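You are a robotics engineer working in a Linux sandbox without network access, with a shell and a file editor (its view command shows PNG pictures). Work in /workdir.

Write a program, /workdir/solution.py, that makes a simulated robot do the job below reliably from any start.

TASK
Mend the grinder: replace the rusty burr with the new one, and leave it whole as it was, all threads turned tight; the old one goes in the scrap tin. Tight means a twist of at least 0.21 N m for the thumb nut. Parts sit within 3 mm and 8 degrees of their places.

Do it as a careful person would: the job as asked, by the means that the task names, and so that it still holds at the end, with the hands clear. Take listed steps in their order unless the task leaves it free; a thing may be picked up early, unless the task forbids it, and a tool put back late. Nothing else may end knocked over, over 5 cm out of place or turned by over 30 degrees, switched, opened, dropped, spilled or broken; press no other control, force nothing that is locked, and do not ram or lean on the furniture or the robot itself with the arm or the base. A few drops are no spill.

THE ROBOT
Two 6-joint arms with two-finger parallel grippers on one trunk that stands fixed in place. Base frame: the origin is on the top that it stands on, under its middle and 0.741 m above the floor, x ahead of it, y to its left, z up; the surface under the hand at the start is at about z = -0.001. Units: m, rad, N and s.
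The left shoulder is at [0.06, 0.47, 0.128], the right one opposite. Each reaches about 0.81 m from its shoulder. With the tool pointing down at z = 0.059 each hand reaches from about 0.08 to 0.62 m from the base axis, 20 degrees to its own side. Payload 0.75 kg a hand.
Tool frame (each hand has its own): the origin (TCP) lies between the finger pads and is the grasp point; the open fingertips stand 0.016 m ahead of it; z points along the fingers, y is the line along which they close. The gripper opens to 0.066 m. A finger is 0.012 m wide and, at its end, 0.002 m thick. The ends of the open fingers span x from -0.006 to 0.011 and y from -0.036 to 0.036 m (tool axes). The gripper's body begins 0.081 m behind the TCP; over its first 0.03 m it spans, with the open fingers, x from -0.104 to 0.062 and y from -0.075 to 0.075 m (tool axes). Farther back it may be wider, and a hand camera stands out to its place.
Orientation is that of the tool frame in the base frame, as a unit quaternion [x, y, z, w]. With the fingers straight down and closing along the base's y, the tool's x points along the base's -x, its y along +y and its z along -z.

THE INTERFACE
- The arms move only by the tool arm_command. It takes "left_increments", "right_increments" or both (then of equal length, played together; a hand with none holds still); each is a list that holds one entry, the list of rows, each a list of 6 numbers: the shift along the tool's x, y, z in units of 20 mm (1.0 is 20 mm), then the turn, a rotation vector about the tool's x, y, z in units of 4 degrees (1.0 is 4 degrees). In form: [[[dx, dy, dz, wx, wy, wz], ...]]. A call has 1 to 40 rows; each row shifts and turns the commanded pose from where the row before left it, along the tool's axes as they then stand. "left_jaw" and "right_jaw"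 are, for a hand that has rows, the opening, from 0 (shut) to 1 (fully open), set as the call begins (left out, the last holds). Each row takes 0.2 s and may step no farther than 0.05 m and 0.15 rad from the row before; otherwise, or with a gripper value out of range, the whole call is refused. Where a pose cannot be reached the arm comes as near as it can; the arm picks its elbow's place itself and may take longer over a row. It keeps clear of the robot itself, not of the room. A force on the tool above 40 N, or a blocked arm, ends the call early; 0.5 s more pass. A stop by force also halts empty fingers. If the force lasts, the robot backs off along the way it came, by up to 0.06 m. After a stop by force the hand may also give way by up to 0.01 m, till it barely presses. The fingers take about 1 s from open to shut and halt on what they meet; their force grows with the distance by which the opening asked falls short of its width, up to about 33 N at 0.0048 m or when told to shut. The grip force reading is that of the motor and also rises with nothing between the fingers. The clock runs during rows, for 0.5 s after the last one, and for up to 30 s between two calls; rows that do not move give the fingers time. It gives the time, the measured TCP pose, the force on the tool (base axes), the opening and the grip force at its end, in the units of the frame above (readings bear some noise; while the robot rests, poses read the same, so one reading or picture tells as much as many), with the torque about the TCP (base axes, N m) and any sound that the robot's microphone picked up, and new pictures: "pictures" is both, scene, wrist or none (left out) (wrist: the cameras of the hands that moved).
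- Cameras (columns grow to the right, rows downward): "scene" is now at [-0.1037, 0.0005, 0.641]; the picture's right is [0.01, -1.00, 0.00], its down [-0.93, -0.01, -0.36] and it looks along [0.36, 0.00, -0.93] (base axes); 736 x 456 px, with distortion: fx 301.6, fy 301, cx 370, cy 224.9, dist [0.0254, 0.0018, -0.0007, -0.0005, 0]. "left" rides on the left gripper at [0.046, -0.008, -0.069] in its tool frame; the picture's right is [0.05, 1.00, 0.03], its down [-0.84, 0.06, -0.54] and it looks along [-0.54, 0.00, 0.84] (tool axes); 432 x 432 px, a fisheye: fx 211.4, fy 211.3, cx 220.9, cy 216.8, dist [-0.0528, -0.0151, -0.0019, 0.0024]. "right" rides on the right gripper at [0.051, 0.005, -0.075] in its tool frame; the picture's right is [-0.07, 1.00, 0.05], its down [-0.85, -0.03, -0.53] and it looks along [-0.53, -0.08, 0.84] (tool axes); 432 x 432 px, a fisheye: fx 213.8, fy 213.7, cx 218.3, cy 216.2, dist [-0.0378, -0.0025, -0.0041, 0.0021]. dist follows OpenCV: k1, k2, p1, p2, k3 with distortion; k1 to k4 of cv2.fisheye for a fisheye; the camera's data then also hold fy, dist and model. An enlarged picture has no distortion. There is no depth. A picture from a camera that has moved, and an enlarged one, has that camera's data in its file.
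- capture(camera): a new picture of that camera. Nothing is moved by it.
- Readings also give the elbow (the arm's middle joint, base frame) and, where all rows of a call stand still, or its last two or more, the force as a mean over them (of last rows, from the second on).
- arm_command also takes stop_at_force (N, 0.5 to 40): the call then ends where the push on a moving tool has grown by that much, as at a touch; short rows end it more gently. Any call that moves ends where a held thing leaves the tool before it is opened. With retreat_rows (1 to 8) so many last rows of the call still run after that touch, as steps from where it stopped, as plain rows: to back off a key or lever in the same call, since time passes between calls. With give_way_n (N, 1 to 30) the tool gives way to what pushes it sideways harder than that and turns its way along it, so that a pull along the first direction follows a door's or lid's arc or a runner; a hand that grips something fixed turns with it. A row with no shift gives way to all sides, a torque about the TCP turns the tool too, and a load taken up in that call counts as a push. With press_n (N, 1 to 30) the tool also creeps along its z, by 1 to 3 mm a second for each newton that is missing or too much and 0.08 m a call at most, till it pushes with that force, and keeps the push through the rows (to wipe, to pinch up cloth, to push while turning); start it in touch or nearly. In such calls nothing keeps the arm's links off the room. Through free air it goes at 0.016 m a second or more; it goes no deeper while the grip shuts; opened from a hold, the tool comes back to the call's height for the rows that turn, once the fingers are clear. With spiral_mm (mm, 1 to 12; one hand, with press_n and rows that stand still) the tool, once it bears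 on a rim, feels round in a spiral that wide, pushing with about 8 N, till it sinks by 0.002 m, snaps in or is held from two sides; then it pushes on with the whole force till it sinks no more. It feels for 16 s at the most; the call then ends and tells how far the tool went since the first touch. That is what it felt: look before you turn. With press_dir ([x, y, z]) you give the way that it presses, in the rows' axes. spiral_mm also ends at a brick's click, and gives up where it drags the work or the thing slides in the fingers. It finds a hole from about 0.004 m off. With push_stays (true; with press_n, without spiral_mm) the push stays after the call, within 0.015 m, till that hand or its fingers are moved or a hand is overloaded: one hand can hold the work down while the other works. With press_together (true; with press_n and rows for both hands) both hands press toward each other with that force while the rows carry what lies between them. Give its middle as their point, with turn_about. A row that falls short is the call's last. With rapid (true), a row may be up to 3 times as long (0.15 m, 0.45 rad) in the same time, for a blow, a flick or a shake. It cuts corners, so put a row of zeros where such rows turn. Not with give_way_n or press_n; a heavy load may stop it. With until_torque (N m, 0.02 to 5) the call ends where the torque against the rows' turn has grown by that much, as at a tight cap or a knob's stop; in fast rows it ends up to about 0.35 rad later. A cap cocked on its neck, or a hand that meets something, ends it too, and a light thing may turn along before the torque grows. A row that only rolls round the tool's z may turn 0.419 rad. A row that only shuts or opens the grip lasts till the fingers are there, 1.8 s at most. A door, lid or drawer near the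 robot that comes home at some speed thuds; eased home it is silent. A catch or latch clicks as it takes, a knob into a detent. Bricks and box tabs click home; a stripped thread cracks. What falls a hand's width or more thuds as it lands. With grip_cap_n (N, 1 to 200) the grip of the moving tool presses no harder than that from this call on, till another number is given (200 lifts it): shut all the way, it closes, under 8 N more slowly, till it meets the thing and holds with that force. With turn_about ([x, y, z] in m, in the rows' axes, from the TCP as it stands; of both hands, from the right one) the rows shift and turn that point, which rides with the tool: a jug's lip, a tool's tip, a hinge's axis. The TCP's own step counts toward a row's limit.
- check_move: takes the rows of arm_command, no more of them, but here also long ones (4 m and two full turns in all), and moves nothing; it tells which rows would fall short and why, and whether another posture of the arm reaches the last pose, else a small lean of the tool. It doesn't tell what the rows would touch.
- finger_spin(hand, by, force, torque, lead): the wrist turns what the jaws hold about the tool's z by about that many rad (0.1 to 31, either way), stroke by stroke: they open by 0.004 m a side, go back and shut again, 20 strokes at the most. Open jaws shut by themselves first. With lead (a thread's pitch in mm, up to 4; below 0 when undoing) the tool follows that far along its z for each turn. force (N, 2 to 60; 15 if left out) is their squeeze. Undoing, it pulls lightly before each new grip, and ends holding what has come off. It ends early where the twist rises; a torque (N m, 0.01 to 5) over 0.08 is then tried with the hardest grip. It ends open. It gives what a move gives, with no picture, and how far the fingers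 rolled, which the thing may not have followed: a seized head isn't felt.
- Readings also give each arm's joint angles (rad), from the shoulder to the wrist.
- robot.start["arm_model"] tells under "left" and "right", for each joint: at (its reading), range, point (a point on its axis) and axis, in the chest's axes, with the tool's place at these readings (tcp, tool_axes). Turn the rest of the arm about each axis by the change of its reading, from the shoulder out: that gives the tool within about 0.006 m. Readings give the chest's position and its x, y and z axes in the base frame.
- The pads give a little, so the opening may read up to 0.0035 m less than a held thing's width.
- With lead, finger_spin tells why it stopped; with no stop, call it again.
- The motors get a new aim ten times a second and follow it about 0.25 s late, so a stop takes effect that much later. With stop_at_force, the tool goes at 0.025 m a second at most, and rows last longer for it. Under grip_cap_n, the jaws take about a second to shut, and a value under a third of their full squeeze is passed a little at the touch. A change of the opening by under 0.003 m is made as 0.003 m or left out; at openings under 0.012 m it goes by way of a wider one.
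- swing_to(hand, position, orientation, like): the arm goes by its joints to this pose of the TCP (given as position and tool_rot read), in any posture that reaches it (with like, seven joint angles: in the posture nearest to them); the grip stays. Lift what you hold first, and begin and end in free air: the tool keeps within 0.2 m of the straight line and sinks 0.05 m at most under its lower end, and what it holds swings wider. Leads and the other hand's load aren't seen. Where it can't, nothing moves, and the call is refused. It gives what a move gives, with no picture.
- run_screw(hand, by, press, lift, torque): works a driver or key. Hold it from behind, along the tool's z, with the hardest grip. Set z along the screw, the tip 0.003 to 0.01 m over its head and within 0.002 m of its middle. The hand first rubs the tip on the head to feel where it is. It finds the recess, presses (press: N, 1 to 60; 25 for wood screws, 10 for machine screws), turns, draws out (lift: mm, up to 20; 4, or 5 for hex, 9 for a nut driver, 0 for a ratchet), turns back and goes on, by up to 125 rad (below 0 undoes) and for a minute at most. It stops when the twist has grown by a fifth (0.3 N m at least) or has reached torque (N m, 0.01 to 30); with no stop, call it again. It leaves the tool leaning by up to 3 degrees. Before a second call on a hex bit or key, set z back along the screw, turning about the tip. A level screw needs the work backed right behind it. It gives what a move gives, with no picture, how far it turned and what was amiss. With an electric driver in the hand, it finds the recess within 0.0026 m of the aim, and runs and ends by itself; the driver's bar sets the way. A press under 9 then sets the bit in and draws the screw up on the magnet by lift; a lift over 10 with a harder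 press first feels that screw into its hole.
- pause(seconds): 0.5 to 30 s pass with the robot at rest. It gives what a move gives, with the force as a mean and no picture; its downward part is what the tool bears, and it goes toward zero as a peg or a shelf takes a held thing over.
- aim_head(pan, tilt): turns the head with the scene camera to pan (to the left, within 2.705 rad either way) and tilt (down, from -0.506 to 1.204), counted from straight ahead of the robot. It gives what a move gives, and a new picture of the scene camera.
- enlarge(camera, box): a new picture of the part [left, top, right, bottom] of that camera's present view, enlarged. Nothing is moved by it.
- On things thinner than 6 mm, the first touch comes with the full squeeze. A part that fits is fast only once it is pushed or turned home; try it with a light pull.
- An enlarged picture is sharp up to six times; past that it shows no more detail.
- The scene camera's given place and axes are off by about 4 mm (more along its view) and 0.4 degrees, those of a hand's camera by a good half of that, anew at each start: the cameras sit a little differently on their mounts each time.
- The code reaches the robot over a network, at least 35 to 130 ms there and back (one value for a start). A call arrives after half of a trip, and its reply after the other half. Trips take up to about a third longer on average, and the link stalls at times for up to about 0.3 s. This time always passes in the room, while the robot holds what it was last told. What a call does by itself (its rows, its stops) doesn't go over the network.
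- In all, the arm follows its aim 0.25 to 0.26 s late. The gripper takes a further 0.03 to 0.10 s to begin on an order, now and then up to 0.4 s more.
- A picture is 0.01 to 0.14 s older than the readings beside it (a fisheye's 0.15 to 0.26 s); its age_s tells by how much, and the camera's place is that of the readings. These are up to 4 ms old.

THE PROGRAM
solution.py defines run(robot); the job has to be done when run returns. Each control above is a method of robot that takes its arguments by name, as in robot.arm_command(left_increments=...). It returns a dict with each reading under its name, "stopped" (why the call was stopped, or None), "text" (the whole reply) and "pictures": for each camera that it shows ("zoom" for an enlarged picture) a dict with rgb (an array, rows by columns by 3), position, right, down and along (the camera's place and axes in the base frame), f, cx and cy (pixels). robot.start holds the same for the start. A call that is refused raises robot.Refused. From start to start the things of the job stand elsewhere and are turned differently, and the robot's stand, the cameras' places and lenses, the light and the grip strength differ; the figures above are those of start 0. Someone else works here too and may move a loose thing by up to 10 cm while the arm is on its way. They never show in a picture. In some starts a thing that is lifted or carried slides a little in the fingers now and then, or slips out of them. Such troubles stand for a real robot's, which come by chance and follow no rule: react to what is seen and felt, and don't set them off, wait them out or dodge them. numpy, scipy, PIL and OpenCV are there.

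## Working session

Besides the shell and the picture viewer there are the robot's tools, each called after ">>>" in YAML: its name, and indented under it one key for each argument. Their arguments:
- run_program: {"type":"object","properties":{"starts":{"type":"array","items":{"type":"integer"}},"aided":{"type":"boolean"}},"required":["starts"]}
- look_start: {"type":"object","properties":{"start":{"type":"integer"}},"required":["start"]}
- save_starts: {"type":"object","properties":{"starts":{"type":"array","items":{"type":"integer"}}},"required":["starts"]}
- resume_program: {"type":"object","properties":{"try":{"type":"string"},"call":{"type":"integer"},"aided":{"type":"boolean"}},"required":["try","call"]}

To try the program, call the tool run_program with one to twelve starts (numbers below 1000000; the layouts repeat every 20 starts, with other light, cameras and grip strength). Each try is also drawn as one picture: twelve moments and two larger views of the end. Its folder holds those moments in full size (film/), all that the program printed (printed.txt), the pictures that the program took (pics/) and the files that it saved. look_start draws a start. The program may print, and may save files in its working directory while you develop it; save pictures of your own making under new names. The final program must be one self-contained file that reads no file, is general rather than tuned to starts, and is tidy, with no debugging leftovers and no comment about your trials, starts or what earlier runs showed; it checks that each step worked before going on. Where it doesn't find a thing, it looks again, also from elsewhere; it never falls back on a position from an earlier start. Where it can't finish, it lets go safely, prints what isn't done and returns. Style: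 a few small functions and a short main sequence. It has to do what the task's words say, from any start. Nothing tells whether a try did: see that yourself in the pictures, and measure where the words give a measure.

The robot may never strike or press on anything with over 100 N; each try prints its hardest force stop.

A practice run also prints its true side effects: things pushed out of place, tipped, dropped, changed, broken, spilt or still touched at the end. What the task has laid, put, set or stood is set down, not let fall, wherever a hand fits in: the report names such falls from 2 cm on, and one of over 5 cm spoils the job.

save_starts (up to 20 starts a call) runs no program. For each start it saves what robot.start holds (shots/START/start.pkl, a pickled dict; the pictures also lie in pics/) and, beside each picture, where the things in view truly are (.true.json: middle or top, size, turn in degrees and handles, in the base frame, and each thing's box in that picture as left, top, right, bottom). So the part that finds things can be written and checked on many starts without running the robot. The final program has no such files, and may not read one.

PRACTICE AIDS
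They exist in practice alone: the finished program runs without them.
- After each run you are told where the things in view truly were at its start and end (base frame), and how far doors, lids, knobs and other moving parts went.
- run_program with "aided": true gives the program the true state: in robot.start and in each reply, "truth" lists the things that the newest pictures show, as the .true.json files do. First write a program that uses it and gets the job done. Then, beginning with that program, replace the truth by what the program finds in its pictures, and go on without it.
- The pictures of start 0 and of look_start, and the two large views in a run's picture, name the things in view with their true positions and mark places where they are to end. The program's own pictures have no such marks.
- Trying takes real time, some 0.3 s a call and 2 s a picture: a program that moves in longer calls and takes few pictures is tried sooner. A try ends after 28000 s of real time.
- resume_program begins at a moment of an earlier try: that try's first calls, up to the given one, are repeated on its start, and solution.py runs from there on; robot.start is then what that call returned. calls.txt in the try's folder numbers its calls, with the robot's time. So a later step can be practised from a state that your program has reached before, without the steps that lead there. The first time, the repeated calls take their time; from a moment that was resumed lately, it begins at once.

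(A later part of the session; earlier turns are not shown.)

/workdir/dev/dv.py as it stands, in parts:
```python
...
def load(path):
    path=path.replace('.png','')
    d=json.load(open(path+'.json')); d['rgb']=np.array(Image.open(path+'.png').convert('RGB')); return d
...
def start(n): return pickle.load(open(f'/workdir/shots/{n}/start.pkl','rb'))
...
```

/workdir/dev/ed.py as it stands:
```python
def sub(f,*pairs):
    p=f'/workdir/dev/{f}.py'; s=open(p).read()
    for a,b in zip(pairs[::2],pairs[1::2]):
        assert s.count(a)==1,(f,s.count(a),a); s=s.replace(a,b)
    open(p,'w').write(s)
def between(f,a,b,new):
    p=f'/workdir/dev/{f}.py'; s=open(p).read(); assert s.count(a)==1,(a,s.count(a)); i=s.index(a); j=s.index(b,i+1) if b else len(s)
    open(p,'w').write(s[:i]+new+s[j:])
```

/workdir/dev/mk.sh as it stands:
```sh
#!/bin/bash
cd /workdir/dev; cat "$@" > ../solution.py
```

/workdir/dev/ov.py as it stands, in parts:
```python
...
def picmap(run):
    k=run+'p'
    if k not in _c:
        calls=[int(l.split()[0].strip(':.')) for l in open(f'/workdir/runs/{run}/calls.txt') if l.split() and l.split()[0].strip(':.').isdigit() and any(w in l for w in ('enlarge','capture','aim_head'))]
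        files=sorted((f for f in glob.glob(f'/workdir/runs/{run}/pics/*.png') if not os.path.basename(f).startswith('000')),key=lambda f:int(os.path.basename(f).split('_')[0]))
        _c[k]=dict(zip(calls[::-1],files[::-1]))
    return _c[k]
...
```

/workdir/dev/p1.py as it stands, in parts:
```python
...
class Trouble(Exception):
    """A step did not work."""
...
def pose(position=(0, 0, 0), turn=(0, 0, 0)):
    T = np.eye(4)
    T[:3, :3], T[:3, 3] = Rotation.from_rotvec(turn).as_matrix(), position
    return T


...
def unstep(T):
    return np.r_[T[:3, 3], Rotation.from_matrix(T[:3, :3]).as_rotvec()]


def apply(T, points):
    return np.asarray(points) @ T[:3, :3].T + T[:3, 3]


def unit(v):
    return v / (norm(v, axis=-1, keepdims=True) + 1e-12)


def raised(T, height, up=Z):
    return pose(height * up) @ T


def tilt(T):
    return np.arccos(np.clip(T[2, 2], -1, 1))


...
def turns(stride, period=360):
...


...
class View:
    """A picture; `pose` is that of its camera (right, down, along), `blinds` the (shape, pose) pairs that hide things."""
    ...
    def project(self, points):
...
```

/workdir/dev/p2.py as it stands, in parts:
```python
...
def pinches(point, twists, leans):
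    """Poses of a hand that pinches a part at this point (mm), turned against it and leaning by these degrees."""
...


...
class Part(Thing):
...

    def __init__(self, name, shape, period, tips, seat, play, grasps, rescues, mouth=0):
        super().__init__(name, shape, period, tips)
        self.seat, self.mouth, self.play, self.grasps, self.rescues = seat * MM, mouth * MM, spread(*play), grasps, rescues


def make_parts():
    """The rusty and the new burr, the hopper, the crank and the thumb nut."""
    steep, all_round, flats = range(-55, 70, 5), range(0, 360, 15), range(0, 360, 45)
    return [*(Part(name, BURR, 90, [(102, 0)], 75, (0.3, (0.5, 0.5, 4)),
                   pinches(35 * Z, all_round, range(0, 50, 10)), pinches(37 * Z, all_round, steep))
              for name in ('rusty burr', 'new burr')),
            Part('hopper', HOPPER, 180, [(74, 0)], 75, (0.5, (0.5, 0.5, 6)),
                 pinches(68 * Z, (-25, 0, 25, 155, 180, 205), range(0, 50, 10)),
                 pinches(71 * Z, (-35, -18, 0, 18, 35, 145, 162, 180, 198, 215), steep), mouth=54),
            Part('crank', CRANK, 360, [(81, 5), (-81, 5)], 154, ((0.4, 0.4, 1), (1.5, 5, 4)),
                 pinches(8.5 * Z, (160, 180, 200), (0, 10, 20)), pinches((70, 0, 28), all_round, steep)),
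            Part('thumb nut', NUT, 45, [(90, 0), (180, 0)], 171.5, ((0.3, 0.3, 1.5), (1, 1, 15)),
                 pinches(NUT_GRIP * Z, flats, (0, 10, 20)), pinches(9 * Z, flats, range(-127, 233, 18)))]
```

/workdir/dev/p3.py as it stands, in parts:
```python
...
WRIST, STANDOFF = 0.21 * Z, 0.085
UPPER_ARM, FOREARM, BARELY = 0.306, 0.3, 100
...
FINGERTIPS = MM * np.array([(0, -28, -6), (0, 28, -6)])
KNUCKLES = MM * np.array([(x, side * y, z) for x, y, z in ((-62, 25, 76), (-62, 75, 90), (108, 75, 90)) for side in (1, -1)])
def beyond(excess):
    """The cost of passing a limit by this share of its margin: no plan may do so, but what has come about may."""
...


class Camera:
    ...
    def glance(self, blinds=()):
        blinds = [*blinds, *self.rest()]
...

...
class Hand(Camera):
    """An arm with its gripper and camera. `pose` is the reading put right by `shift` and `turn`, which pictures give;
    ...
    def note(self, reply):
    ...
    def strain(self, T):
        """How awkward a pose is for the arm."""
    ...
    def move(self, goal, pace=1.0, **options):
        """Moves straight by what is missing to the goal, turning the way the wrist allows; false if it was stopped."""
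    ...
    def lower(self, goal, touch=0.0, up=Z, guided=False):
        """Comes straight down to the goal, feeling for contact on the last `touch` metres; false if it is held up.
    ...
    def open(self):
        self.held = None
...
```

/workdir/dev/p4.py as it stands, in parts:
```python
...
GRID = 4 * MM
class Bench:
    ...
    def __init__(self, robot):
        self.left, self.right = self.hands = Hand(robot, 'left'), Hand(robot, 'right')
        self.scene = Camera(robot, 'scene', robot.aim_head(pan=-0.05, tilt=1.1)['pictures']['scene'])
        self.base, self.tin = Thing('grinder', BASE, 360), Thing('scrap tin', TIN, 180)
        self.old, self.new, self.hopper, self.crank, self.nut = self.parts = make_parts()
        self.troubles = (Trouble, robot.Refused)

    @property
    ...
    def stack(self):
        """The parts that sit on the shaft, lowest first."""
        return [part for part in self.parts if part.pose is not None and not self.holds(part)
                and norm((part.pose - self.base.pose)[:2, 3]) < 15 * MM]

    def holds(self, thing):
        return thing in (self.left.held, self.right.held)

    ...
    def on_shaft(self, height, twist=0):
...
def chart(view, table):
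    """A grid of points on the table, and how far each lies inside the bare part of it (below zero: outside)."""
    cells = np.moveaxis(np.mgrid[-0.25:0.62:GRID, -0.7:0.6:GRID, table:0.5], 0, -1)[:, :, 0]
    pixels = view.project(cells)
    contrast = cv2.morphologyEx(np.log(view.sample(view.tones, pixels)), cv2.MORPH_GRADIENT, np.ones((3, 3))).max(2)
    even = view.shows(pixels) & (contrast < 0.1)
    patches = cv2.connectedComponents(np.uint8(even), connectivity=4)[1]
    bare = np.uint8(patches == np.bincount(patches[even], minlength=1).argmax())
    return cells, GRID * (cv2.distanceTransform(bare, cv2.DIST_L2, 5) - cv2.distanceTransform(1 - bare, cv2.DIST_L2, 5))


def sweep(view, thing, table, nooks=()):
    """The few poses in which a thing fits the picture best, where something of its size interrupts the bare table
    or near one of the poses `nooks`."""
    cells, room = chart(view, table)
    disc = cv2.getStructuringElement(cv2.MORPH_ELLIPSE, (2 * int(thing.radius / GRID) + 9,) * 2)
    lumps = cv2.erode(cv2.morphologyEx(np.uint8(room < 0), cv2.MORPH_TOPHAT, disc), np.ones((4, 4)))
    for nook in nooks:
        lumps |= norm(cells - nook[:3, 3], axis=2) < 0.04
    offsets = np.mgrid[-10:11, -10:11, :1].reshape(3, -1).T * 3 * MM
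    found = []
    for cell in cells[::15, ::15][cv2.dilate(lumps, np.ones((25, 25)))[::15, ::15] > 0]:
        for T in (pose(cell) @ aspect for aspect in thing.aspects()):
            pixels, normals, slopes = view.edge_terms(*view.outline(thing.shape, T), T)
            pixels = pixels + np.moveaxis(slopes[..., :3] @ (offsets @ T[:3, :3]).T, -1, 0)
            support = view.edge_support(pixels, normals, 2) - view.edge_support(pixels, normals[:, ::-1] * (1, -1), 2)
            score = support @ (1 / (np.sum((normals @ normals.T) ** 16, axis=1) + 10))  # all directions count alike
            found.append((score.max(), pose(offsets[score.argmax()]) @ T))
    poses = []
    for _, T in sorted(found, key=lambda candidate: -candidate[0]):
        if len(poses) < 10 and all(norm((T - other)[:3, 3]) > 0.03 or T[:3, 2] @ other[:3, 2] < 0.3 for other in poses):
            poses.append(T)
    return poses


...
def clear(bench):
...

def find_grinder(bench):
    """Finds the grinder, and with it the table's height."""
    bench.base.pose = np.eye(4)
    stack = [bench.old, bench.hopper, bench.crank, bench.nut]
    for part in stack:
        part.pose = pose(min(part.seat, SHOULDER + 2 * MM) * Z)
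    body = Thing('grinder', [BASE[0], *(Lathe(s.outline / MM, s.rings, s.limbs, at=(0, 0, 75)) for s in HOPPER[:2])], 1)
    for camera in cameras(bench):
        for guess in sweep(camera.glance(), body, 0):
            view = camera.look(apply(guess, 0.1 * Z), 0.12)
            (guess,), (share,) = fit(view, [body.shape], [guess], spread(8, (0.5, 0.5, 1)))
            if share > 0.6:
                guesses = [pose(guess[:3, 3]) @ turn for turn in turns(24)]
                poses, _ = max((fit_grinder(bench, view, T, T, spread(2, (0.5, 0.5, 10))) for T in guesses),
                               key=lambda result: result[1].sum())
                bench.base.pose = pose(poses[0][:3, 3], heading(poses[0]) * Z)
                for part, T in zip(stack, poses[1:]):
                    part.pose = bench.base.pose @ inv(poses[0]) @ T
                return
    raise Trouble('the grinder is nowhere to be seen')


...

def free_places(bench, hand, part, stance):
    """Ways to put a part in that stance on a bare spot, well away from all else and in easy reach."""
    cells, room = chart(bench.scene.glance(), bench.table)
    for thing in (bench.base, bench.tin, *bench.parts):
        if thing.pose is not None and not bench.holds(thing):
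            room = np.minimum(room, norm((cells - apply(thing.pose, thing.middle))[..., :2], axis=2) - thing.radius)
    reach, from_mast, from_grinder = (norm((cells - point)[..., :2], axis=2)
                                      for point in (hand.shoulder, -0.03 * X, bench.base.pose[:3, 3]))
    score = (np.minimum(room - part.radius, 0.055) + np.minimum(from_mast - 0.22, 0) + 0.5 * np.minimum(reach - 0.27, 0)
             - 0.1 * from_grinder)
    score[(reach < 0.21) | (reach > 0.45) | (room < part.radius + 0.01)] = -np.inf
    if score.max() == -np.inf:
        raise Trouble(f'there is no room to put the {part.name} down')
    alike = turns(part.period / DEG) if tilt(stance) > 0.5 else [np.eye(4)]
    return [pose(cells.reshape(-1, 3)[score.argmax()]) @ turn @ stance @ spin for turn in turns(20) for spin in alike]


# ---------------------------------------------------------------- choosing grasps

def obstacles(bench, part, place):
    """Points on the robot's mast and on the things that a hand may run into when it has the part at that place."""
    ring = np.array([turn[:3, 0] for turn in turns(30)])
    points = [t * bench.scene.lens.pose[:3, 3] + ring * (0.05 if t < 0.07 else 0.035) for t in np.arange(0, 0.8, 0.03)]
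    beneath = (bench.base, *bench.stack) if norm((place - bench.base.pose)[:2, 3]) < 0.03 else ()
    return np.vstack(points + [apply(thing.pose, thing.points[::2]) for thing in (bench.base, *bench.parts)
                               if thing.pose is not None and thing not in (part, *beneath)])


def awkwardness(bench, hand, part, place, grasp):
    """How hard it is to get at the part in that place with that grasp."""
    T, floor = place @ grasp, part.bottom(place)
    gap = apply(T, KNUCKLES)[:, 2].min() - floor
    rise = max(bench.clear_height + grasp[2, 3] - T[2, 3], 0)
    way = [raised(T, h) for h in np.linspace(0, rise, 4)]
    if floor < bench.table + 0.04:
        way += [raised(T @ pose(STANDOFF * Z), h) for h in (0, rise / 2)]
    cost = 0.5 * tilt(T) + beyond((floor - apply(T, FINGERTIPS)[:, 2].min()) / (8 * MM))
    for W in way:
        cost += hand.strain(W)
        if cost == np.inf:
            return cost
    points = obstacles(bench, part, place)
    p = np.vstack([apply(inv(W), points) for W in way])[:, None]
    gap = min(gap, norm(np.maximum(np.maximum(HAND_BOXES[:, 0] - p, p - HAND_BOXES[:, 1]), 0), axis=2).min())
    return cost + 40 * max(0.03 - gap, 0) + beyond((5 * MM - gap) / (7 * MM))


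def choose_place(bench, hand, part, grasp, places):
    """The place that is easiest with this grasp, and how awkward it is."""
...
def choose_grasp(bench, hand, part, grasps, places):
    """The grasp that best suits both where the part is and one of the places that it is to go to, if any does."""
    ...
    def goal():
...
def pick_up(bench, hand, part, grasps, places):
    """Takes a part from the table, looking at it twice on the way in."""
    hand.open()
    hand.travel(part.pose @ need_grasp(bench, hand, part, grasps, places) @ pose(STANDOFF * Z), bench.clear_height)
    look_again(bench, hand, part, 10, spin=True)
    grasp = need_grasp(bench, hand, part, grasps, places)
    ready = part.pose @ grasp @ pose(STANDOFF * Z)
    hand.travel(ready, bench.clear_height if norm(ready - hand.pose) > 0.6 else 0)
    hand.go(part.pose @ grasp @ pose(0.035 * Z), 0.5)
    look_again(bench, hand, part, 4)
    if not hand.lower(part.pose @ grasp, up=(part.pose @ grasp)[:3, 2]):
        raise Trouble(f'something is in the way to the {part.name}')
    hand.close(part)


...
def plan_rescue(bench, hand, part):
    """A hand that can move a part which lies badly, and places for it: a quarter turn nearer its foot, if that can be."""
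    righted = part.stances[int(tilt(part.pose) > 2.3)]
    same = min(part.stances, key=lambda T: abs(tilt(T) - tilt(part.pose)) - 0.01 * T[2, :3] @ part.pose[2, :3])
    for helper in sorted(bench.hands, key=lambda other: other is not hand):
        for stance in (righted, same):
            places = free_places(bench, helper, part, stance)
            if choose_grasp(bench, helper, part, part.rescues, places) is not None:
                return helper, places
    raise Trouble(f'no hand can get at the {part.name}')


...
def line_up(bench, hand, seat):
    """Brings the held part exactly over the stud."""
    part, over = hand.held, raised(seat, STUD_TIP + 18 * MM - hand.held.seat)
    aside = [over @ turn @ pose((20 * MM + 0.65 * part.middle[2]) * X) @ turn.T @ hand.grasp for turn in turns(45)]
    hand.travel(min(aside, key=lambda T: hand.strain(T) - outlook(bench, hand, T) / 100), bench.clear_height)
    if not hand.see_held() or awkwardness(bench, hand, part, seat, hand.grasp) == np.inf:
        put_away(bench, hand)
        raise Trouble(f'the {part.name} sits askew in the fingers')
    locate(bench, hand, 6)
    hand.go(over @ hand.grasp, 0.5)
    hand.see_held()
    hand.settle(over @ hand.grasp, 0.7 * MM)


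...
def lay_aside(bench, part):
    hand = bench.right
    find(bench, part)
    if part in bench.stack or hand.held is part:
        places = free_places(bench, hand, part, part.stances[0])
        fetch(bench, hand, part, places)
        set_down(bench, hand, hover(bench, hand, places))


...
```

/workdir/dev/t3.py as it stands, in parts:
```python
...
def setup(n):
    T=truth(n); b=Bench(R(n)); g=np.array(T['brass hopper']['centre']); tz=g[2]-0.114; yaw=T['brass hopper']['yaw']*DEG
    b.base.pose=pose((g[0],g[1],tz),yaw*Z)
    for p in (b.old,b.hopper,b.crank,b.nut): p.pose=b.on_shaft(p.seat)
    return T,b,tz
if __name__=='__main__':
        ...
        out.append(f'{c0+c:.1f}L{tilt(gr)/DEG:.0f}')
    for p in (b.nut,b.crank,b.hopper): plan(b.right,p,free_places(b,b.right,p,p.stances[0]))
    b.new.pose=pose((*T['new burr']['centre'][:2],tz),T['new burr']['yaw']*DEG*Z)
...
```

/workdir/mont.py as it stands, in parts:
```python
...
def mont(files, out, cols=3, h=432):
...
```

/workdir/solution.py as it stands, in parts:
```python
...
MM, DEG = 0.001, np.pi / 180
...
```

```bash
cd /workdir/dev && export OMP_NUM_THREADS=1; python3 - <<'E'
from ed import *
sub('p4','0.65 * part.middle[2]','0.8 * part.middle[2]',
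'''def sweep(view''','''def disc(radius):
    return cv2.getStructuringElement(cv2.MORPH_ELLIPSE, (2 * int(radius / GRID) + 1,) * 2)


def backdrop(view, table):
    """Points on whatever wide things stand at the back of the table, taking them to rise steeply."""
    cells, room = chart(view, table)
    wide = cv2.morphologyEx(np.uint8(room < 0), cv2.MORPH_OPEN, disc(0.09))
    depth = GRID * cv2.distanceTransform(wide, cv2.DIST_L2, 5)
    return (cells + 3 * depth[..., None] * Z)[(depth > 0) & (depth < 0.08) & (cells[..., 0] > 0.25)][::11]


def sweep(view''',
'''    disc = cv2.getStructuringElement(cv2.MORPH_ELLIPSE, (2 * int(thing.radius / GRID) + 9,) * 2)
    lumps = cv2.erode(cv2.morphologyEx(np.uint8(room < 0), cv2.MORPH_TOPHAT, disc), np.ones((4, 4)))
''','''    lumps = cv2.erode(cv2.morphologyEx(np.uint8(room < 0), cv2.MORPH_TOPHAT, disc(thing.radius + 16 * MM)), np.ones((4, 4)))
''')
E
cat > t8.py <<'E'
from ov import *
ims=[]
for r in sys.argv[1:]:
    pm=picmap(r); v=View(load(pm[8])); P=backdrop(v,0.0); im=v.rgb.copy()
    for p,z in zip(v.project(P),P[:,2]): cv2.circle(im,tuple(int(x) for x in p),1,(255,0,0) if z<0.02 else (0,0,255),-1)
    cells,room=chart(v,0); m=np.dstack([np.uint8(room>0)*200]*3)
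    for p in P: m[int((p[0]+0.25)/GRID+.5),int((p[1]+0.7)/GRID+.5)]=(255,0,0)
    m=cv2.resize(m[::-1,::-1],im.shape[1::-1],interpolation=0); ims+=[im,m]; print(len(P))
mont(ims,'/workdir/dev/v1.png',2,330)
E
python3 t8.py 021_start{17,18,6}
```

```text
444
261
78
```

View /workdir/dev/v1.png

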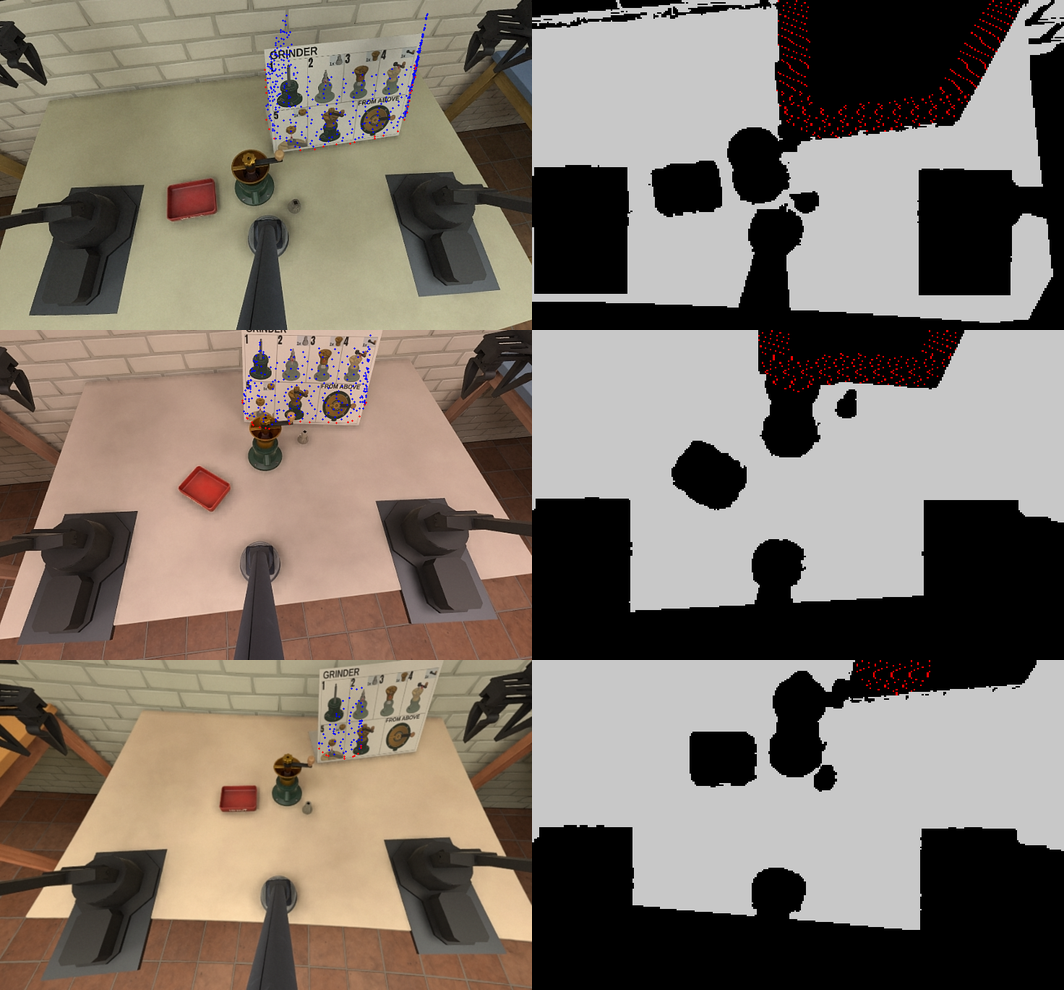

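```bash
cd /workdir/dev && export OMP_NUM_THREADS=1; python3 - <<'E'
from ed import *
sub('p4','''    bare = np.uint8(patches == np.bincount(patches[even], minlength=1).argmax())
''','''    sizes = np.bincount(patches[even], minlength=1)
    bare = np.uint8(sizes[patches] > 0.3 * sizes.max())
''',
'''    find_grinder(bench)


def lay''','''    find_grinder(bench)
    clear(bench)
    bench.fixtures = np.vstack([backdrop(bench.scene.glance(), bench.table), mast(bench.scene.lens.pose[:3, 3])])


def lay''',
'''        self.troubles = (Trouble, robot.Refused)
''','''        self.fixtures, self.troubles = np.zeros((0, 3)), (Trouble, robot.Refused)
''',
'''def sweep(view''','''def mast(head):
    """Points on the mast that carries the robot's head."""
    ring = np.array([turn[:3, 0] for turn in turns(30)])
    return np.vstack([t * head + ring * (0.05 if t < 0.07 else 0.035) for t in np.arange(0, 0.8, 0.03)])


def sweep(view''',
'''    if not hand.lower(part.pose @ grasp, up=(part.pose @ grasp)[:3, 2]):
        raise''','''    goal = part.pose @ grasp
    if not hand.lower(goal, 4 * MM, goal[:3, 2]) and norm((goal - hand.pose)[:3, 3]) > 5 * MM:
        raise''')
between('p4','def obstacles','def awkwardness','''def obstacles(bench, part, place):
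    """Points on the things that a hand may run into when it has the part at that place."""
    beneath = (bench.base, *bench.stack) if norm((place - bench.base.pose)[:2, 3]) < 15 * MM else ()
    points = np.vstack([bench.fixtures] + [apply(thing.pose, thing.points[::2]) for thing in (bench.base, *bench.parts)
                                           if thing.pose is not None and thing not in (part, *beneath)])
    return points[norm(points[:, :2] - place[:2, 3], axis=1) < 0.25]


''')
sub('p4','0), axis=2).min())\n','0), axis=2).min(initial=1))\n')
E
sed -i 's/    return T,b,tz/    b.fixtures=np.vstack([backdrop(b.scene.glance(),tz),mast(b.scene.lens.pose[:3,3])])\n    return T,b,tz/' t3.py
(python3 t3.py 0 > /tmp/a0 & python3 t3.py 1 > /tmp/a1; wait; cat /tmp/a0 /tmp/a1)
```

```text
0|0/315|1.0L20|0.3L10|0.6L20|0.4L0|1.0L20|0.6L20|0.3L10|1.0L20|1s
2|0/315|0.4L0|0.1L0|0.2L0|0.9L20|0.8L20|0.2L0|0.1L0|0.4L0|1s
4|0/315|1.3L20|0.1L0|0.3L10|1.0L20|0.9L20|0.3L10|0.1L0|1.3L0|1s
6|12/135|0.5L20|0.6L20|0.8L20|1.6L30|1.6L20|0.8L20|0.6L20|0.5L20|1s
8|12/90|0.5L20|0.7L20|1.0L20|0.8L20|1.6L20|1.0L20|0.7L20|0.5L20|1s
10|0/315|0.7L0|0.2L0|0.4L10|0.6L20|0.4L0|0.4L10|0.2L0|0.7L0|1s
12|0/315|1.4L20|0.3L10|0.6L10|0.3L10|0.2L10|0.6L10|0.3L10|1.4L20|1s
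14|0/315|0.3L0|0.1L0|0.2L0|1.5L30|0.2L0|0.2L0|0.1L0|0.3L0|1s
16|12/90|0.8L20|0.8L20|1.0L20|1.8L30|1.6L20|1.0L20|0.8L20|0.8L20|1s
18|12/135|0.7L20|0.8L20|1.0L20|1.6L30|1.1L20|1.0L20|0.8L20|0.7L20|1s
1|0/315|0.3L0|0.2L0|0.2L0|1.5L30|0.4L0|0.2L0|0.2L0|0.3L0|1s
3|0/315|0.2L0|0.2L0|0.2L0|2.1L40|1.1L20|0.2L0|0.2L0|0.2L0|1s
5|0/315|0.3L0|0.0L0|0.1L0|1.0L20|2.3L0|0.1L0|0.0L0|0.3L0|1s
7|0/315|0.9L10|0.3L0|0.4L10|2.5L40|1.9L20|0.4L10|0.3L0|0.9L10|1s
9|0/315|0.5L10|0.7L10|0.6L10|1.8L30|0.5L10|0.6L10|0.7L10|0.5L10|1s
11|12/135|1.3L20|0.7L10|0.7L20|0.5L20|1.5L20|0.7L20|0.7L10|1.2L20|1s
13|0/315|1.3L10|0.4L10|0.5L20|0.4L10|1.5L20|0.5L20|0.4L10|1.3L10|1s
15|0/315|1.2L10|0.3L0|0.5L10|0.5L10|0.3L10|0.5L10|0.3L0|1.2L10|1s
17|12/135|1.0L20|0.6L10|0.8L20|0.1L0|1.3L20|0.8L20|0.6L10|0.8L20|1s
19|0/315|0.5L10|0.7L10|0.6L20|1.8L30|1.0L20|0.6L20|0.7L10|0.5L10|1s
```

```bash
cd /workdir/dev && export OMP_NUM_THREADS=1; cat > t9.py <<'E'
from t3 import *
import dv, collections
rng=np.random.default_rng(int(sys.argv[1])); res=collections.defaultdict(list); T0=time.time()
_chart=dv.chart; _cc={}
def cached(view,table):
    k=view.rgb[::50,::50].tobytes()
    if k not in _cc: _cc[k]=_chart(view,table)
    return _cc[k]
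dv.chart=cached
while time.time()-T0<float(sys.argv[2]):
    n=rng.integers(20); T,b,tz=setup(n); b.tin.pose=pose((*T['scrap tin']['centre'][:2],tz),T['scrap tin']['yaw']*DEG*Z)
    order=[b.old,b.hopper,b.crank,b.nut]; k=int(rng.choice([int(c) for c in sys.argv[3]])); p=order[k]; si=rng.integers(len(p.stances))
    for q in order[k:]: q.pose=None
    r=0.058+p.radius*0.9+rng.uniform(0,0.08); a=rng.uniform(-130,100); P=pose(apply(b.base.pose@pose(turn=a*DEG*Z),r*X),rng.uniform(0,7)*Z)
    cells,room=cached(b.scene.glance(),tz)
    if norm(b.fixtures[:,:2]-P[:2,3],axis=1).min()<p.radius: continue
    p.pose=P@p.stances[si]@(pose(turn=rng.uniform(0,7)*Z) if k<2 else pose(turn=rng.integers(8)*45*DEG*Z) if k==3 else np.eye(4))
    seats=[b.on_shaft(p.seat)@t for t in turns(p.period/DEG)]; chain=''; t0=time.time()
    try:
        for i in range(5):
            if tilt(p.pose)<0.5 and choose_grasp(b,b.right,p,p.grasps,seats) is not None: break
            h,spots=plan_rescue(b,b.right,p); g=choose_grasp(b,h,p,p.rescues,spots); p.pose=choose_place(b,h,p,g,spots)[0]; chain+=f'{h.name[0]}{tilt(p.pose)/DEG:.0f}'
        else: chain+='!'
    except Trouble: chain+='!'
    res[p.name,si].append((chain,f'{n}:r{r/MM:.0f}a{a:.0f}',time.time()-t0))
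for k in sorted(res):
    v=res[k]; print(k,f'max {max(x[2] for x in v):.0f}s',dict(collections.Counter(x[0] for x in v)),[x[1] for x in v if '!' in x[0]][:8])
E
(python3 t9.py 0 200 3 > /tmp/a0 & python3 t9.py 1 200 012 > /tmp/a1; wait; cat /tmp/a0 /tmp/a1)
```

```text
('thumb nut', np.int64(0)) max 2s {'!': 21, 'r0': 24, '': 12, 'l0l0l0l0l0!': 2} ['1:r108a-123', '7:r92a13', '14:r148a93', '11:r86a-37', '0:r80a20', '17:r102a99', '19:r75a48', '9:r80a-114']
('thumb nut', np.int64(1)) max 3s {'!': 49, 'r90r0': 4, 'r90r90r90r90r90!': 8, 'r0': 3} ['17:r96a-121', '13:r123a-42', '13:r100a7', '1:r98a25', '18:r150a-15', '19:r140a-20', '13:r149a-121', '12:r132a-126']
('thumb nut', np.int64(2)) max 7s {'l90l90l90l90l90!': 2, '!': 28, 'r90r90r90r90r90!': 23, 'r180r90r90r90r90!': 4, 'r90r0': 11, 'r90r90r0': 1, 'l180l90l90l90l90!': 1} ['11:r139a-129', '0:r88a69', '16:r129a20', '7:r132a-9', '7:r137a-75', '1:r86a-26', '15:r103a-106', '16:r114a-8']
('crank', np.int64(0)) max 9s {'r0': 15, '': 17, 'l0l0l0l0l0!': 1} ['17:r167a-125']
('crank', np.int64(1)) max 7s {'r0': 10, '!': 20, 'l0l0l0l0l0!': 2} ['11:r177a29', '7:r116a89', '11:r115a35', '13:r105a-103', '0:r116a-125', '14:r117a14', '1:r125a-64', '5:r141a54']
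('crank', np.int64(2)) max 6s {'r0': 10, '!': 14, 'l0l0l0l0l0!': 1, 'r81r0': 1} ['13:r108a60', '0:r132a18', '6:r109a91', '0:r179a53', '14:r116a-41', '9:r155a-66', '18:r137a-124', '10:r129a10']
('hopper', np.int64(0)) max 3s {'': 33, 'l0l0l0l0l0!': 1} ['11:r181a-130']
('hopper', np.int64(1)) max 3s {'r0': 25, '!': 8, 'l0l0l0l0l0!': 2} ['19:r125a-1', '18:r136a-5', '2:r157a43', '6:r170a-117', '12:r132a43', '2:r108a-83', '15:r113a-45', '8:r115a-116']
('rusty burr', np.int64(0)) max 3s {'': 44, '!': 1, 'r0': 1, 'l0r0': 1} ['1:r113a-117']
('rusty burr', np.int64(1)) max 6s {'r0': 8, '!': 28, 'l0': 2, 'l0l0l0l0l0!': 1, 'l102l102l0l0l0!': 1, 'l0l0r0': 1, 'r102r0': 1} ['5:r127a-66', '14:r111a-5', '14:r162a48', '13:r136a88', '8:r106a-3', '19:r149a95', '13:r127a-38', '16:r142a70']
```

```bash
cd /workdir/dev && export OMP_NUM_THREADS=1; python3 - <<'E'
from ed import *
between('p4','def free_places','# ---------------------------------------------------------------- choosing','''def free_places(bench, part, stance, *hands):
    """Ways to put a part in that stance on a bare spot, well away from all else and in easy reach of the hands.
    If it is to lie on its side, its top points toward the first hand's shoulder."""
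    cells, room = chart(bench.scene.glance(), bench.table)
    for thing in (bench.base, bench.tin, *bench.parts):
        if thing.pose is not None and not bench.holds(thing):
            room = np.minimum(room, across(cells, apply(thing.pose, thing.middle)) - thing.radius)
    reach = np.max([across(cells, hand.shoulder) for hand in hands], axis=0)
    score = (np.minimum(room - part.radius, 0.055) + np.minimum(across(cells, -0.03 * X) - 0.22, 0)
             - np.abs(reach - np.clip(reach, 0.26, 0.45)) - 0.1 * across(cells, bench.base.pose[:3, 3]))
    score[(reach < 0.21) | (room < part.radius + 0.01)] = -np.inf
    if score.max() == -np.inf:
        raise Trouble(f'there is no room to put the {part.name} down')
    spot, lying = cells.reshape(-1, 3)[score.argmax()], abs(stance[2, 2]) < 0.5
    places = [pose(spot) @ turn @ stance for turn in turns(20)]
    if lying:
        return [T @ spin for T in places if T[:3, 2] @ unit(hands[0].shoulder - spot) > 0.4 for spin in part.rolls]
    return places


''')
sub('p4','free_places(bench, helper, part, stance)','free_places(bench, part, stance, hand, helper)','free_places(bench, hand, part, stance)','free_places(bench, part, stance, hand)',
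 'free_places(bench, hand, part, part.stances[0])','free_places(bench, part, part.stances[0], hand)',
 'norm((part.pose - self.base.pose)[:2, 3]) < 15 * MM]','self.is_on_shaft(part.pose)]',
 '''        return [part for part in self.parts if part.pose is not None and not self.holds(part)
                and ''','''        return [part for part in self.parts if part.pose is not None and not self.holds(part) and ''',
 '''    def holds(self, thing):
''','''    def is_on_shaft(self, T):
        return across(T[:3, 3], self.base.pose[:3, 3]) < 15 * MM and tilt(T) < 0.4

    def holds(self, thing):
''',
 'if norm((place - bench.base.pose)[:2, 3]) < 15 * MM else ()','if bench.is_on_shaft(place) else ()',
 'points[norm(points[:, :2] - place[:2, 3], axis=1) < 0.25]','points[across(points, place[:3, 3]) < 0.25]',
 '''    cost = 0.5 * tilt(T) + beyond((floor - apply(T, FINGERTIPS)[:, 2].min()) / (8 * MM))
    for W in way:
        cost += hand.strain(W)
        if cost == np.inf:
            return cost
''','''    for W in way:
        cost += hand.strain(W)
        if cost == np.inf:
            return cost
''',
'''    rise = max(bench''','''    cost = 0.5 * tilt(T) + beyond((floor - apply(T, FINGERTIPS)[:, 2].min()) / (8 * MM))
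    if gap < -2 * MM or cost == np.inf:
        return np.inf
    rise = max(bench''')
sub('p1','def raised(','''def across(a, b):
    """The level distance between points."""
    return norm((a - b)[..., :2], axis=-1)


def raised(''')
sub('p2',"steep, all_round, flats = range(-55, 70, 5), range(0, 360, 15), range(0, 360, 45)","leans, all_round, flats = range(-127, 233, 9), range(0, 360, 15), range(0, 360, 45)\n    by_faces = [pose(8.5 * MM * Z) @ turn @ pose(turn=side * 90 * DEG * X) for turn in turns(15) for side in (1, -1)]",
 "pinches(37 * Z, all_round, steep)","pinches(35 * Z, all_round, leans)",
 "pinches(71 * Z, (-35, -18, 0, 18, 35, 145, 162, 180, 198, 215), steep)","pinches(71 * Z, (-35, -18, 0, 18, 35, 145, 162, 180, 198, 215), range(-55, 70, 5))",
 "[(81, 5), (-81, 5)]","[(81, 5), (-81, 5), (180, -17.5)]","pinches((70, 0, 28), all_round, steep)","pinches((70, 0, 27), all_round, leans)",
 "pinches(9 * Z, flats, range(-127, 233, 18))","pinches(9 * Z, flats, leans) + by_faces",
 "grasps, rescues\n\n","grasps, rescues\n        self.rolls = turns(45) if period < 360 else [np.eye(4)]\n\n")
E
sed -i 's/free_places(b,b.right,p,p.stances\[0\])/free_places(b,p,p.stances[0],b.right)/' t3.py
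(python3 t9.py 0 150 3 > /tmp/a0 & python3 t9.py 1 150 012 > /tmp/a1; wait; cat /tmp/a0 /tmp/a1)
```

```text
('thumb nut', np.int64(0)) max 1s {'!': 18, 'r0': 21, '': 10, 'l0!': 1} ['1:r108a-123', '7:r92a13', '14:r148a93', '11:r86a-37', '0:r80a20', '17:r102a99', '19:r75a48', '9:r80a-114']
('thumb nut', np.int64(1)) max 2s {'!': 32, 'r90r0': 12, 'r90r90r90r90r90!': 8, 'r0': 2} ['17:r96a-121', '13:r100a7', '1:r98a25', '19:r140a-20', '13:r149a-121', '12:r132a-126', '10:r100a-87', '3:r122a91']
('thumb nut', np.int64(2)) max 5s {'r180r180r180r180r180!': 21, '!': 21, 'r90r0': 8, 'r90r90r90r90r90!': 2, 'r180r180r90r0': 1, 'l90!': 1, 'l180r180r180r180r180!': 1, 'r180r90r0': 1} ['11:r139a-129', '0:r88a69', '16:r129a20', '7:r137a-75', '1:r86a-26', '15:r103a-106', '16:r114a-8', '11:r93a74']
('crank', np.int64(0)) max 1s {'r0': 5, '': 6} []
('crank', np.int64(1)) max 2s {'r0': 5, 'r81r0': 5, 'r81r81r0': 2, '!': 6, 'l81l81l81r81r0!': 1, 'r81r81r81r81r81!': 1} ['7:r116a89', '13:r105a-103', '14:r117a14', '1:r125a-64', '12:r111a-43', '2:r183a90', '14:r129a52', '6:r180a-39']
('crank', np.int64(2)) max 2s {'r0': 4, 'r81r0': 5, '!': 7, 'l0': 1, 'r81r81r81r81r81!': 1, 'r81r81r0': 1} ['0:r132a18', '11:r115a35', '14:r116a-41', '0:r116a-125', '10:r129a10', '2:r127a-41', '13:r130a-52', '4:r123a-81']
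('crank', np.int64(3)) max 6s {'r162r162r162r162r162!': 10, 'r162r162r163r162r163!': 1, '!': 1, 'r162r162r162r163r162!': 1, 'r162r163r162r163r162!': 2} ['2:r106a-8', '13:r108a60', '11:r163a-28', '12:r105a-27', '6:r109a91', '0:r179a53', '9:r155a-66', '3:r119a-64']
('hopper', np.int64(0)) max 2s {'': 21, 'l0': 1} []
('hopper', np.int64(1)) max 2s {'r0': 13, '!': 4, 'l0': 1} ['19:r125a-1', '18:r136a-5', '2:r157a43', '6:r170a-117']
('rusty burr', np.int64(0)) max 2s {'': 20, '!': 1, 'l0': 1} ['1:r113a-117']
('rusty burr', np.int64(1)) max 2s {'r0': 2, '!': 13, 'r102r102r102r102r102!': 5, 'r102r0': 3, 'l0': 2} ['5:r127a-66', '14:r111a-5', '14:r162a48', '12:r136a9', '13:r136a88', '19:r149a95', '13:r127a-38', '16:r142a70']
```

```bash
cd /workdir/dev && export OMP_NUM_THREADS=1; cat > t10.py <<'E'
from t3 import *
T,b,tz=setup(6); h=b.right; b.fixtures=np.zeros((0,3)); b.base.pose=pose((2,2,0))
for q in b.parts: q.pose=None
print('dir of hand body from the shoulder direction: 0,20..180')
for lean in (53,45,-37,-45,30,-20):
    g=pinches(9*Z,(0,),(lean,))[0]
    print('lean',lean,'knuckle gap',(apply(g,KNUCKLES)[:,2].min()/MM).round())
    for r in (0.25,0.3,0.35,0.4,0.45,0.5,0.6):
        print(' ',r,''.join('#' if awkwardness(b,h,b.nut,pose(h.shoulder*(1,1,0)+r*X,(d+(180 if lean<0 else 0))*DEG*Z),g)<BARELY else '.' for d in range(0,181,20)),end='')
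    print()
E
python3 t10.py; python3 - <<'E'
import pickle
s=pickle.load(open('/workdir/shots/0/start.pkl','rb'))
m=s['arm_model']['right']
print([ (j['range']) for j in (m['joints'] if 'joints' in m else m)])
E
```

```text
dir of hand body from the shoulder direction: 0,20..180
lean 53 knuckle gap 5.0
  0.25 ...####...  0.3 ..#####...  0.35 ..#####...  0.4 ..####....  0.45 ..####....  0.5 ..###.....  0.6 ..##......
lean 45 knuckle gap 19.0
  0.25 ...#####..  0.3 ..######..  0.35 ..#####...  0.4 ..####....  0.45 ..####....  0.5 ..###.....  0.6 ..#.......
lean -37 knuckle gap 16.0
  0.25 ...#######  0.3 ..########  0.35 ..######..  0.4 ..#####...  0.45 ..####....  0.5 ..###.....  0.6 .##.......
lean -45 knuckle gap -4.0
  0.25 ..........  0.3 ..........  0.35 ..........  0.4 ..........  0.45 ..........  0.5 ..........  0.6 ..........
lean 30 knuckle gap 44.0
  0.25 ...#####..  0.3 ..######..  0.35 ..######..  0.4 ..######..  0.45 ..####....  0.5 .####.....  0.6 ##........
lean -20 knuckle gap 57.0
  0.25 .#########  0.3 .#########  0.35 .#########  0.4 .#########  0.45 .######...  0.5 .####.....  0.6 ..........Traceback (most recent call last):
  File "<stdin>", line 4, in <module>
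TypeError: string indices must be integers, not 'str'
```

```bash
cd /workdir/dev && python3 - <<'E'
import pickle
s=pickle.load(open('/workdir/shots/0/start.pkl','rb'))
m=s['arm_model']['right']
print(m)
E
ls /workdir/dev; grep -h "Trouble\|does not get" ../runs/*/printed.txt | sed 's/\[c[0-9]*\]//g' | sort | uniq -c
```

```text
{'at': [-0.00035, -0.33406, 0.0, 1.58965, -0.00244, 1.90136, -0.00279], 'range': [[-3.05433, 3.05433], [-1.81514, 1.22173], [0.0, 0.0], [0.03491, 3.10669], [-3.05433, 3.05433], [-1.8326, 2.19911], [-3.05433, 3.05433]], 'point': [[0.06, -0.47, -0.048], [0.06, -0.47, 0.0], [0.06, -0.47, 0.0], [0.0179, -0.47, 0.303], [0.208, -0.4701, 0.365], [0.3031, -0.4701, 0.396], [0.3015, -0.4703, 0.2912]], 'axis': [[0.0, 0.0, 1.0], [0.0004, 1.0, 0.0], [0.0, 0.0, 0.0], [0.0004, 1.0, 0.0], [0.9507, -0.0004, 0.31], [0.0011, 1.0, -0.0023], [-0.0155, -0.0023, -0.9999]], 'slides': [False, False, False, False, False, False, False], 'tcp': [0.3001, -0.4706, 0.1962], 'tool_axes': [[-0.9999, -0.0009, 0.0147], [-0.0009, 1.0, -0.0023], [-0.0147, -0.0023, -0.9999]]}
ba.py
dv.py
e3.py
e4.py
e5.py
e6.py
e7.py
e8.py
ed.py
em.pkl
em.py
f1.py
f2.py
f3.py
f4.py
f5.py
lg.py
log.py
mk.sh
o1.txt
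old
ov.py
p1.py
p2.py
p3.py
p4.py
parts.py
rough.py
t1.py
t10.py
t2.py
t3.py
t4.py
t5.py
t6.py
t7.py
t8.py
t9.py
tr.py
v1.png
vis.py
      1  Trouble: the hopper is not where it should be.
      1  Trouble: the hopper slipped out of the fingers.
     14  Trouble: the place for the thumb nut is out of reach.
      1  Trouble: the right arm does not get through.
      7  Trouble: the right hand cannot get at the thumb nut.
     12  Trouble: the right hand does not see the grinder.
      7  Trouble: the scrap tin is not where it should be.
      3  Trouble: the thumb nut is not on the shaft.
      2  Trouble: the thumb nut slipped out of the fingers.
      6  the left arm does not get through
      6  the right arm does not get through
```

```bash
cd /workdir/dev && cat > e9.py <<'E'


def run(robot):
    np.set_printoptions(precision=2, suppress=True, linewidth=200)
    h = Hand(robot, 'right'); J = [None]; note = h.note
    def n2(r): note(r); J[0] = np.array(r['right_joint angles'])[4:]
    h.note = n2; f = open('dev.log', 'w')
    for r in (0.42, 0.33):
        for lean, d in ((20, 0), (20, 15), (40, 0), (40, 8), (40, 20), (40, 35), (-30, 25)):
            spot = pose(h.shoulder * (1, 1, 0), 40 * DEG * Z) @ pose((r, 0, 0.04), (d + (180 if lean < 0 else 0)) * DEG * Z)
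            G = spot @ pose(turn=-lean * DEG * Y); R = G @ pose(STANDOFF * Z)
            top = lambda T: raised(T, 0.21 - T[2, 3])
            way = [top(R), raised(R, 0.05), R, G @ pose(0.06 * Z), G @ pose(0.04 * Z), G @ pose(0.02 * Z), G, raised(G, 0.04), raised(G, 0.08), raised(G, 0.12), top(G), pose(top(G)[:3, 3], 40 * DEG * Z)]
            out = []; worst = [0, 0]; t0 = robot.pause(seconds=0.5)['t']
            for i, T in enumerate(way):
                ok = h.move(T, 0.5); e = unstep(inv(T) @ h.pose); worst = np.maximum(worst, [norm(e[:3]) / MM, norm(e[3:]) / DEG])
                print(r, lean, d, i, ok, J[0], round(norm(e[:3]) / MM), round(norm(e[3:]) / DEG, 1), h.force.round(), h.stopped, file=f, flush=True)
                if i in (0, 2, 6, 8, 10, 11): out.append(f'{J[0][0]:.1f}/{J[0][1]:.2f}')
            print(r, lean, d, *out, worst.round(), round(robot.pause(seconds=0.5)['t'] - t0))
E
./mk.sh p1.py p2.py p3.py e9.py
```

```text
(no output)
```

>>> run_program:
  starts: [6]
  aided: true

```text
start 6: the program ran to its end; ended at 360 s after 200 calls; force stops 0; side effects: none; picture: runs/022_start6/film.png
truly, at the start (base frame, m): new burr middle [0.298, -0.115, 0.02], turned -39.0 degrees; brass hopper middle [0.376, -0.045, 0.112], turned -95.0 degrees; grinder handle middle [0.373, -0.079, 0.167], turned -95.0 degrees; thumb nut middle [0.376, -0.045, 0.174], turned 126.0 degrees; rusty burr middle [0.376, -0.045, 0.095], turned -95.0 degrees; scrap tin top [0.35, 0.134, 0.002], turned -91.0 degrees; scrap tin middle [0.35, 0.134, 0.012], turned -91.0 degrees
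truly, at the end (base frame, m): new burr middle [0.298, -0.115, 0.02], turned -39.0 degrees; brass hopper middle [0.376, -0.045, 0.112], turned -95.0 degrees; grinder handle middle [0.373, -0.079, 0.167], turned -95.0 degrees; thumb nut middle [0.376, -0.045, 0.174], turned 126.0 degrees; rusty burr middle [0.376, -0.045, 0.095], turned -95.0 degrees; scrap tin top [0.35, 0.134, 0.002], turned -91.0 degrees; scrap tin middle [0.35, 0.134, 0.012], turned -91.0 degrees; leaflet middle [0.635, -0.378, 0.131], turned -85.0 degrees
0.42 20 0 -0.0/1.12 -0.0/0.81 -0.0/0.56 0.0/0.84 -0.0/1.12 0.0/1.59 [15.  2.] 22
0.42 20 15 0.1/1.15 0.2/0.84 0.2/0.60 0.1/0.87 0.1/1.15 0.0/1.59 [14.  1.] 21
0.42 40 0 0.0/0.68 0.0/0.26 0.0/0.02 0.0/0.33 0.0/0.64 0.0/1.60 [10.  1.] 22
0.42 40 8 0.3/0.70 0.5/0.33 1.3/0.14 0.4/0.36 0.2/0.67 -0.0/1.59 [11.  1.] 22
0.42 40 20 0.5/0.84 0.9/0.51 1.3/0.34 0.7/0.50 0.5/0.77 -0.0/1.58 [9. 2.] 24
0.42 40 35 0.7/1.04 0.9/0.78 1.1/0.57 0.8/0.73 0.6/0.96 -0.0/1.59 [9. 1.] 25
0.42 -30 25 0.4/1.04 0.5/0.72 0.6/0.50 0.4/0.73 0.3/1.01 -0.0/1.61 [8. 1.] 37
0.33 20 0 0.0/1.14 -0.0/0.82 -0.0/0.49 0.0/0.81 -0.0/1.12 0.0/1.52 [11.  1.] 22
0.33 20 15 0.1/1.17 0.2/0.85 0.2/0.54 0.2/0.83 0.1/1.14 -0.0/1.52 [11.  1.] 20
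0.33 40 0 -0.0/0.80 0.0/0.36 0.1/-0.03 0.0/0.34 -0.0/0.71 -0.0/1.50 [6. 1.] 22
0.33 40 8 0.3/0.84 0.5/0.43 1.7/0.15 0.4/0.39 0.2/0.73 0.0/1.51 [7. 1.] 22
0.33 40 20 0.6/0.98 0.8/0.64 1.4/0.36 0.7/0.56 0.5/0.83 0.0/1.52 [7. 1.] 23
0.33 40 35 0.7/1.18 0.9/0.90 1.2/0.60 0.9/0.78 0.7/1.02 -0.0/1.53 [8. 1.] 25
0.33 -30 25 0.4/1.12 0.5/0.78 0.7/0.46 0.4/0.75 0.3/1.04 -0.0/1.52 [9. 1.] 38
```

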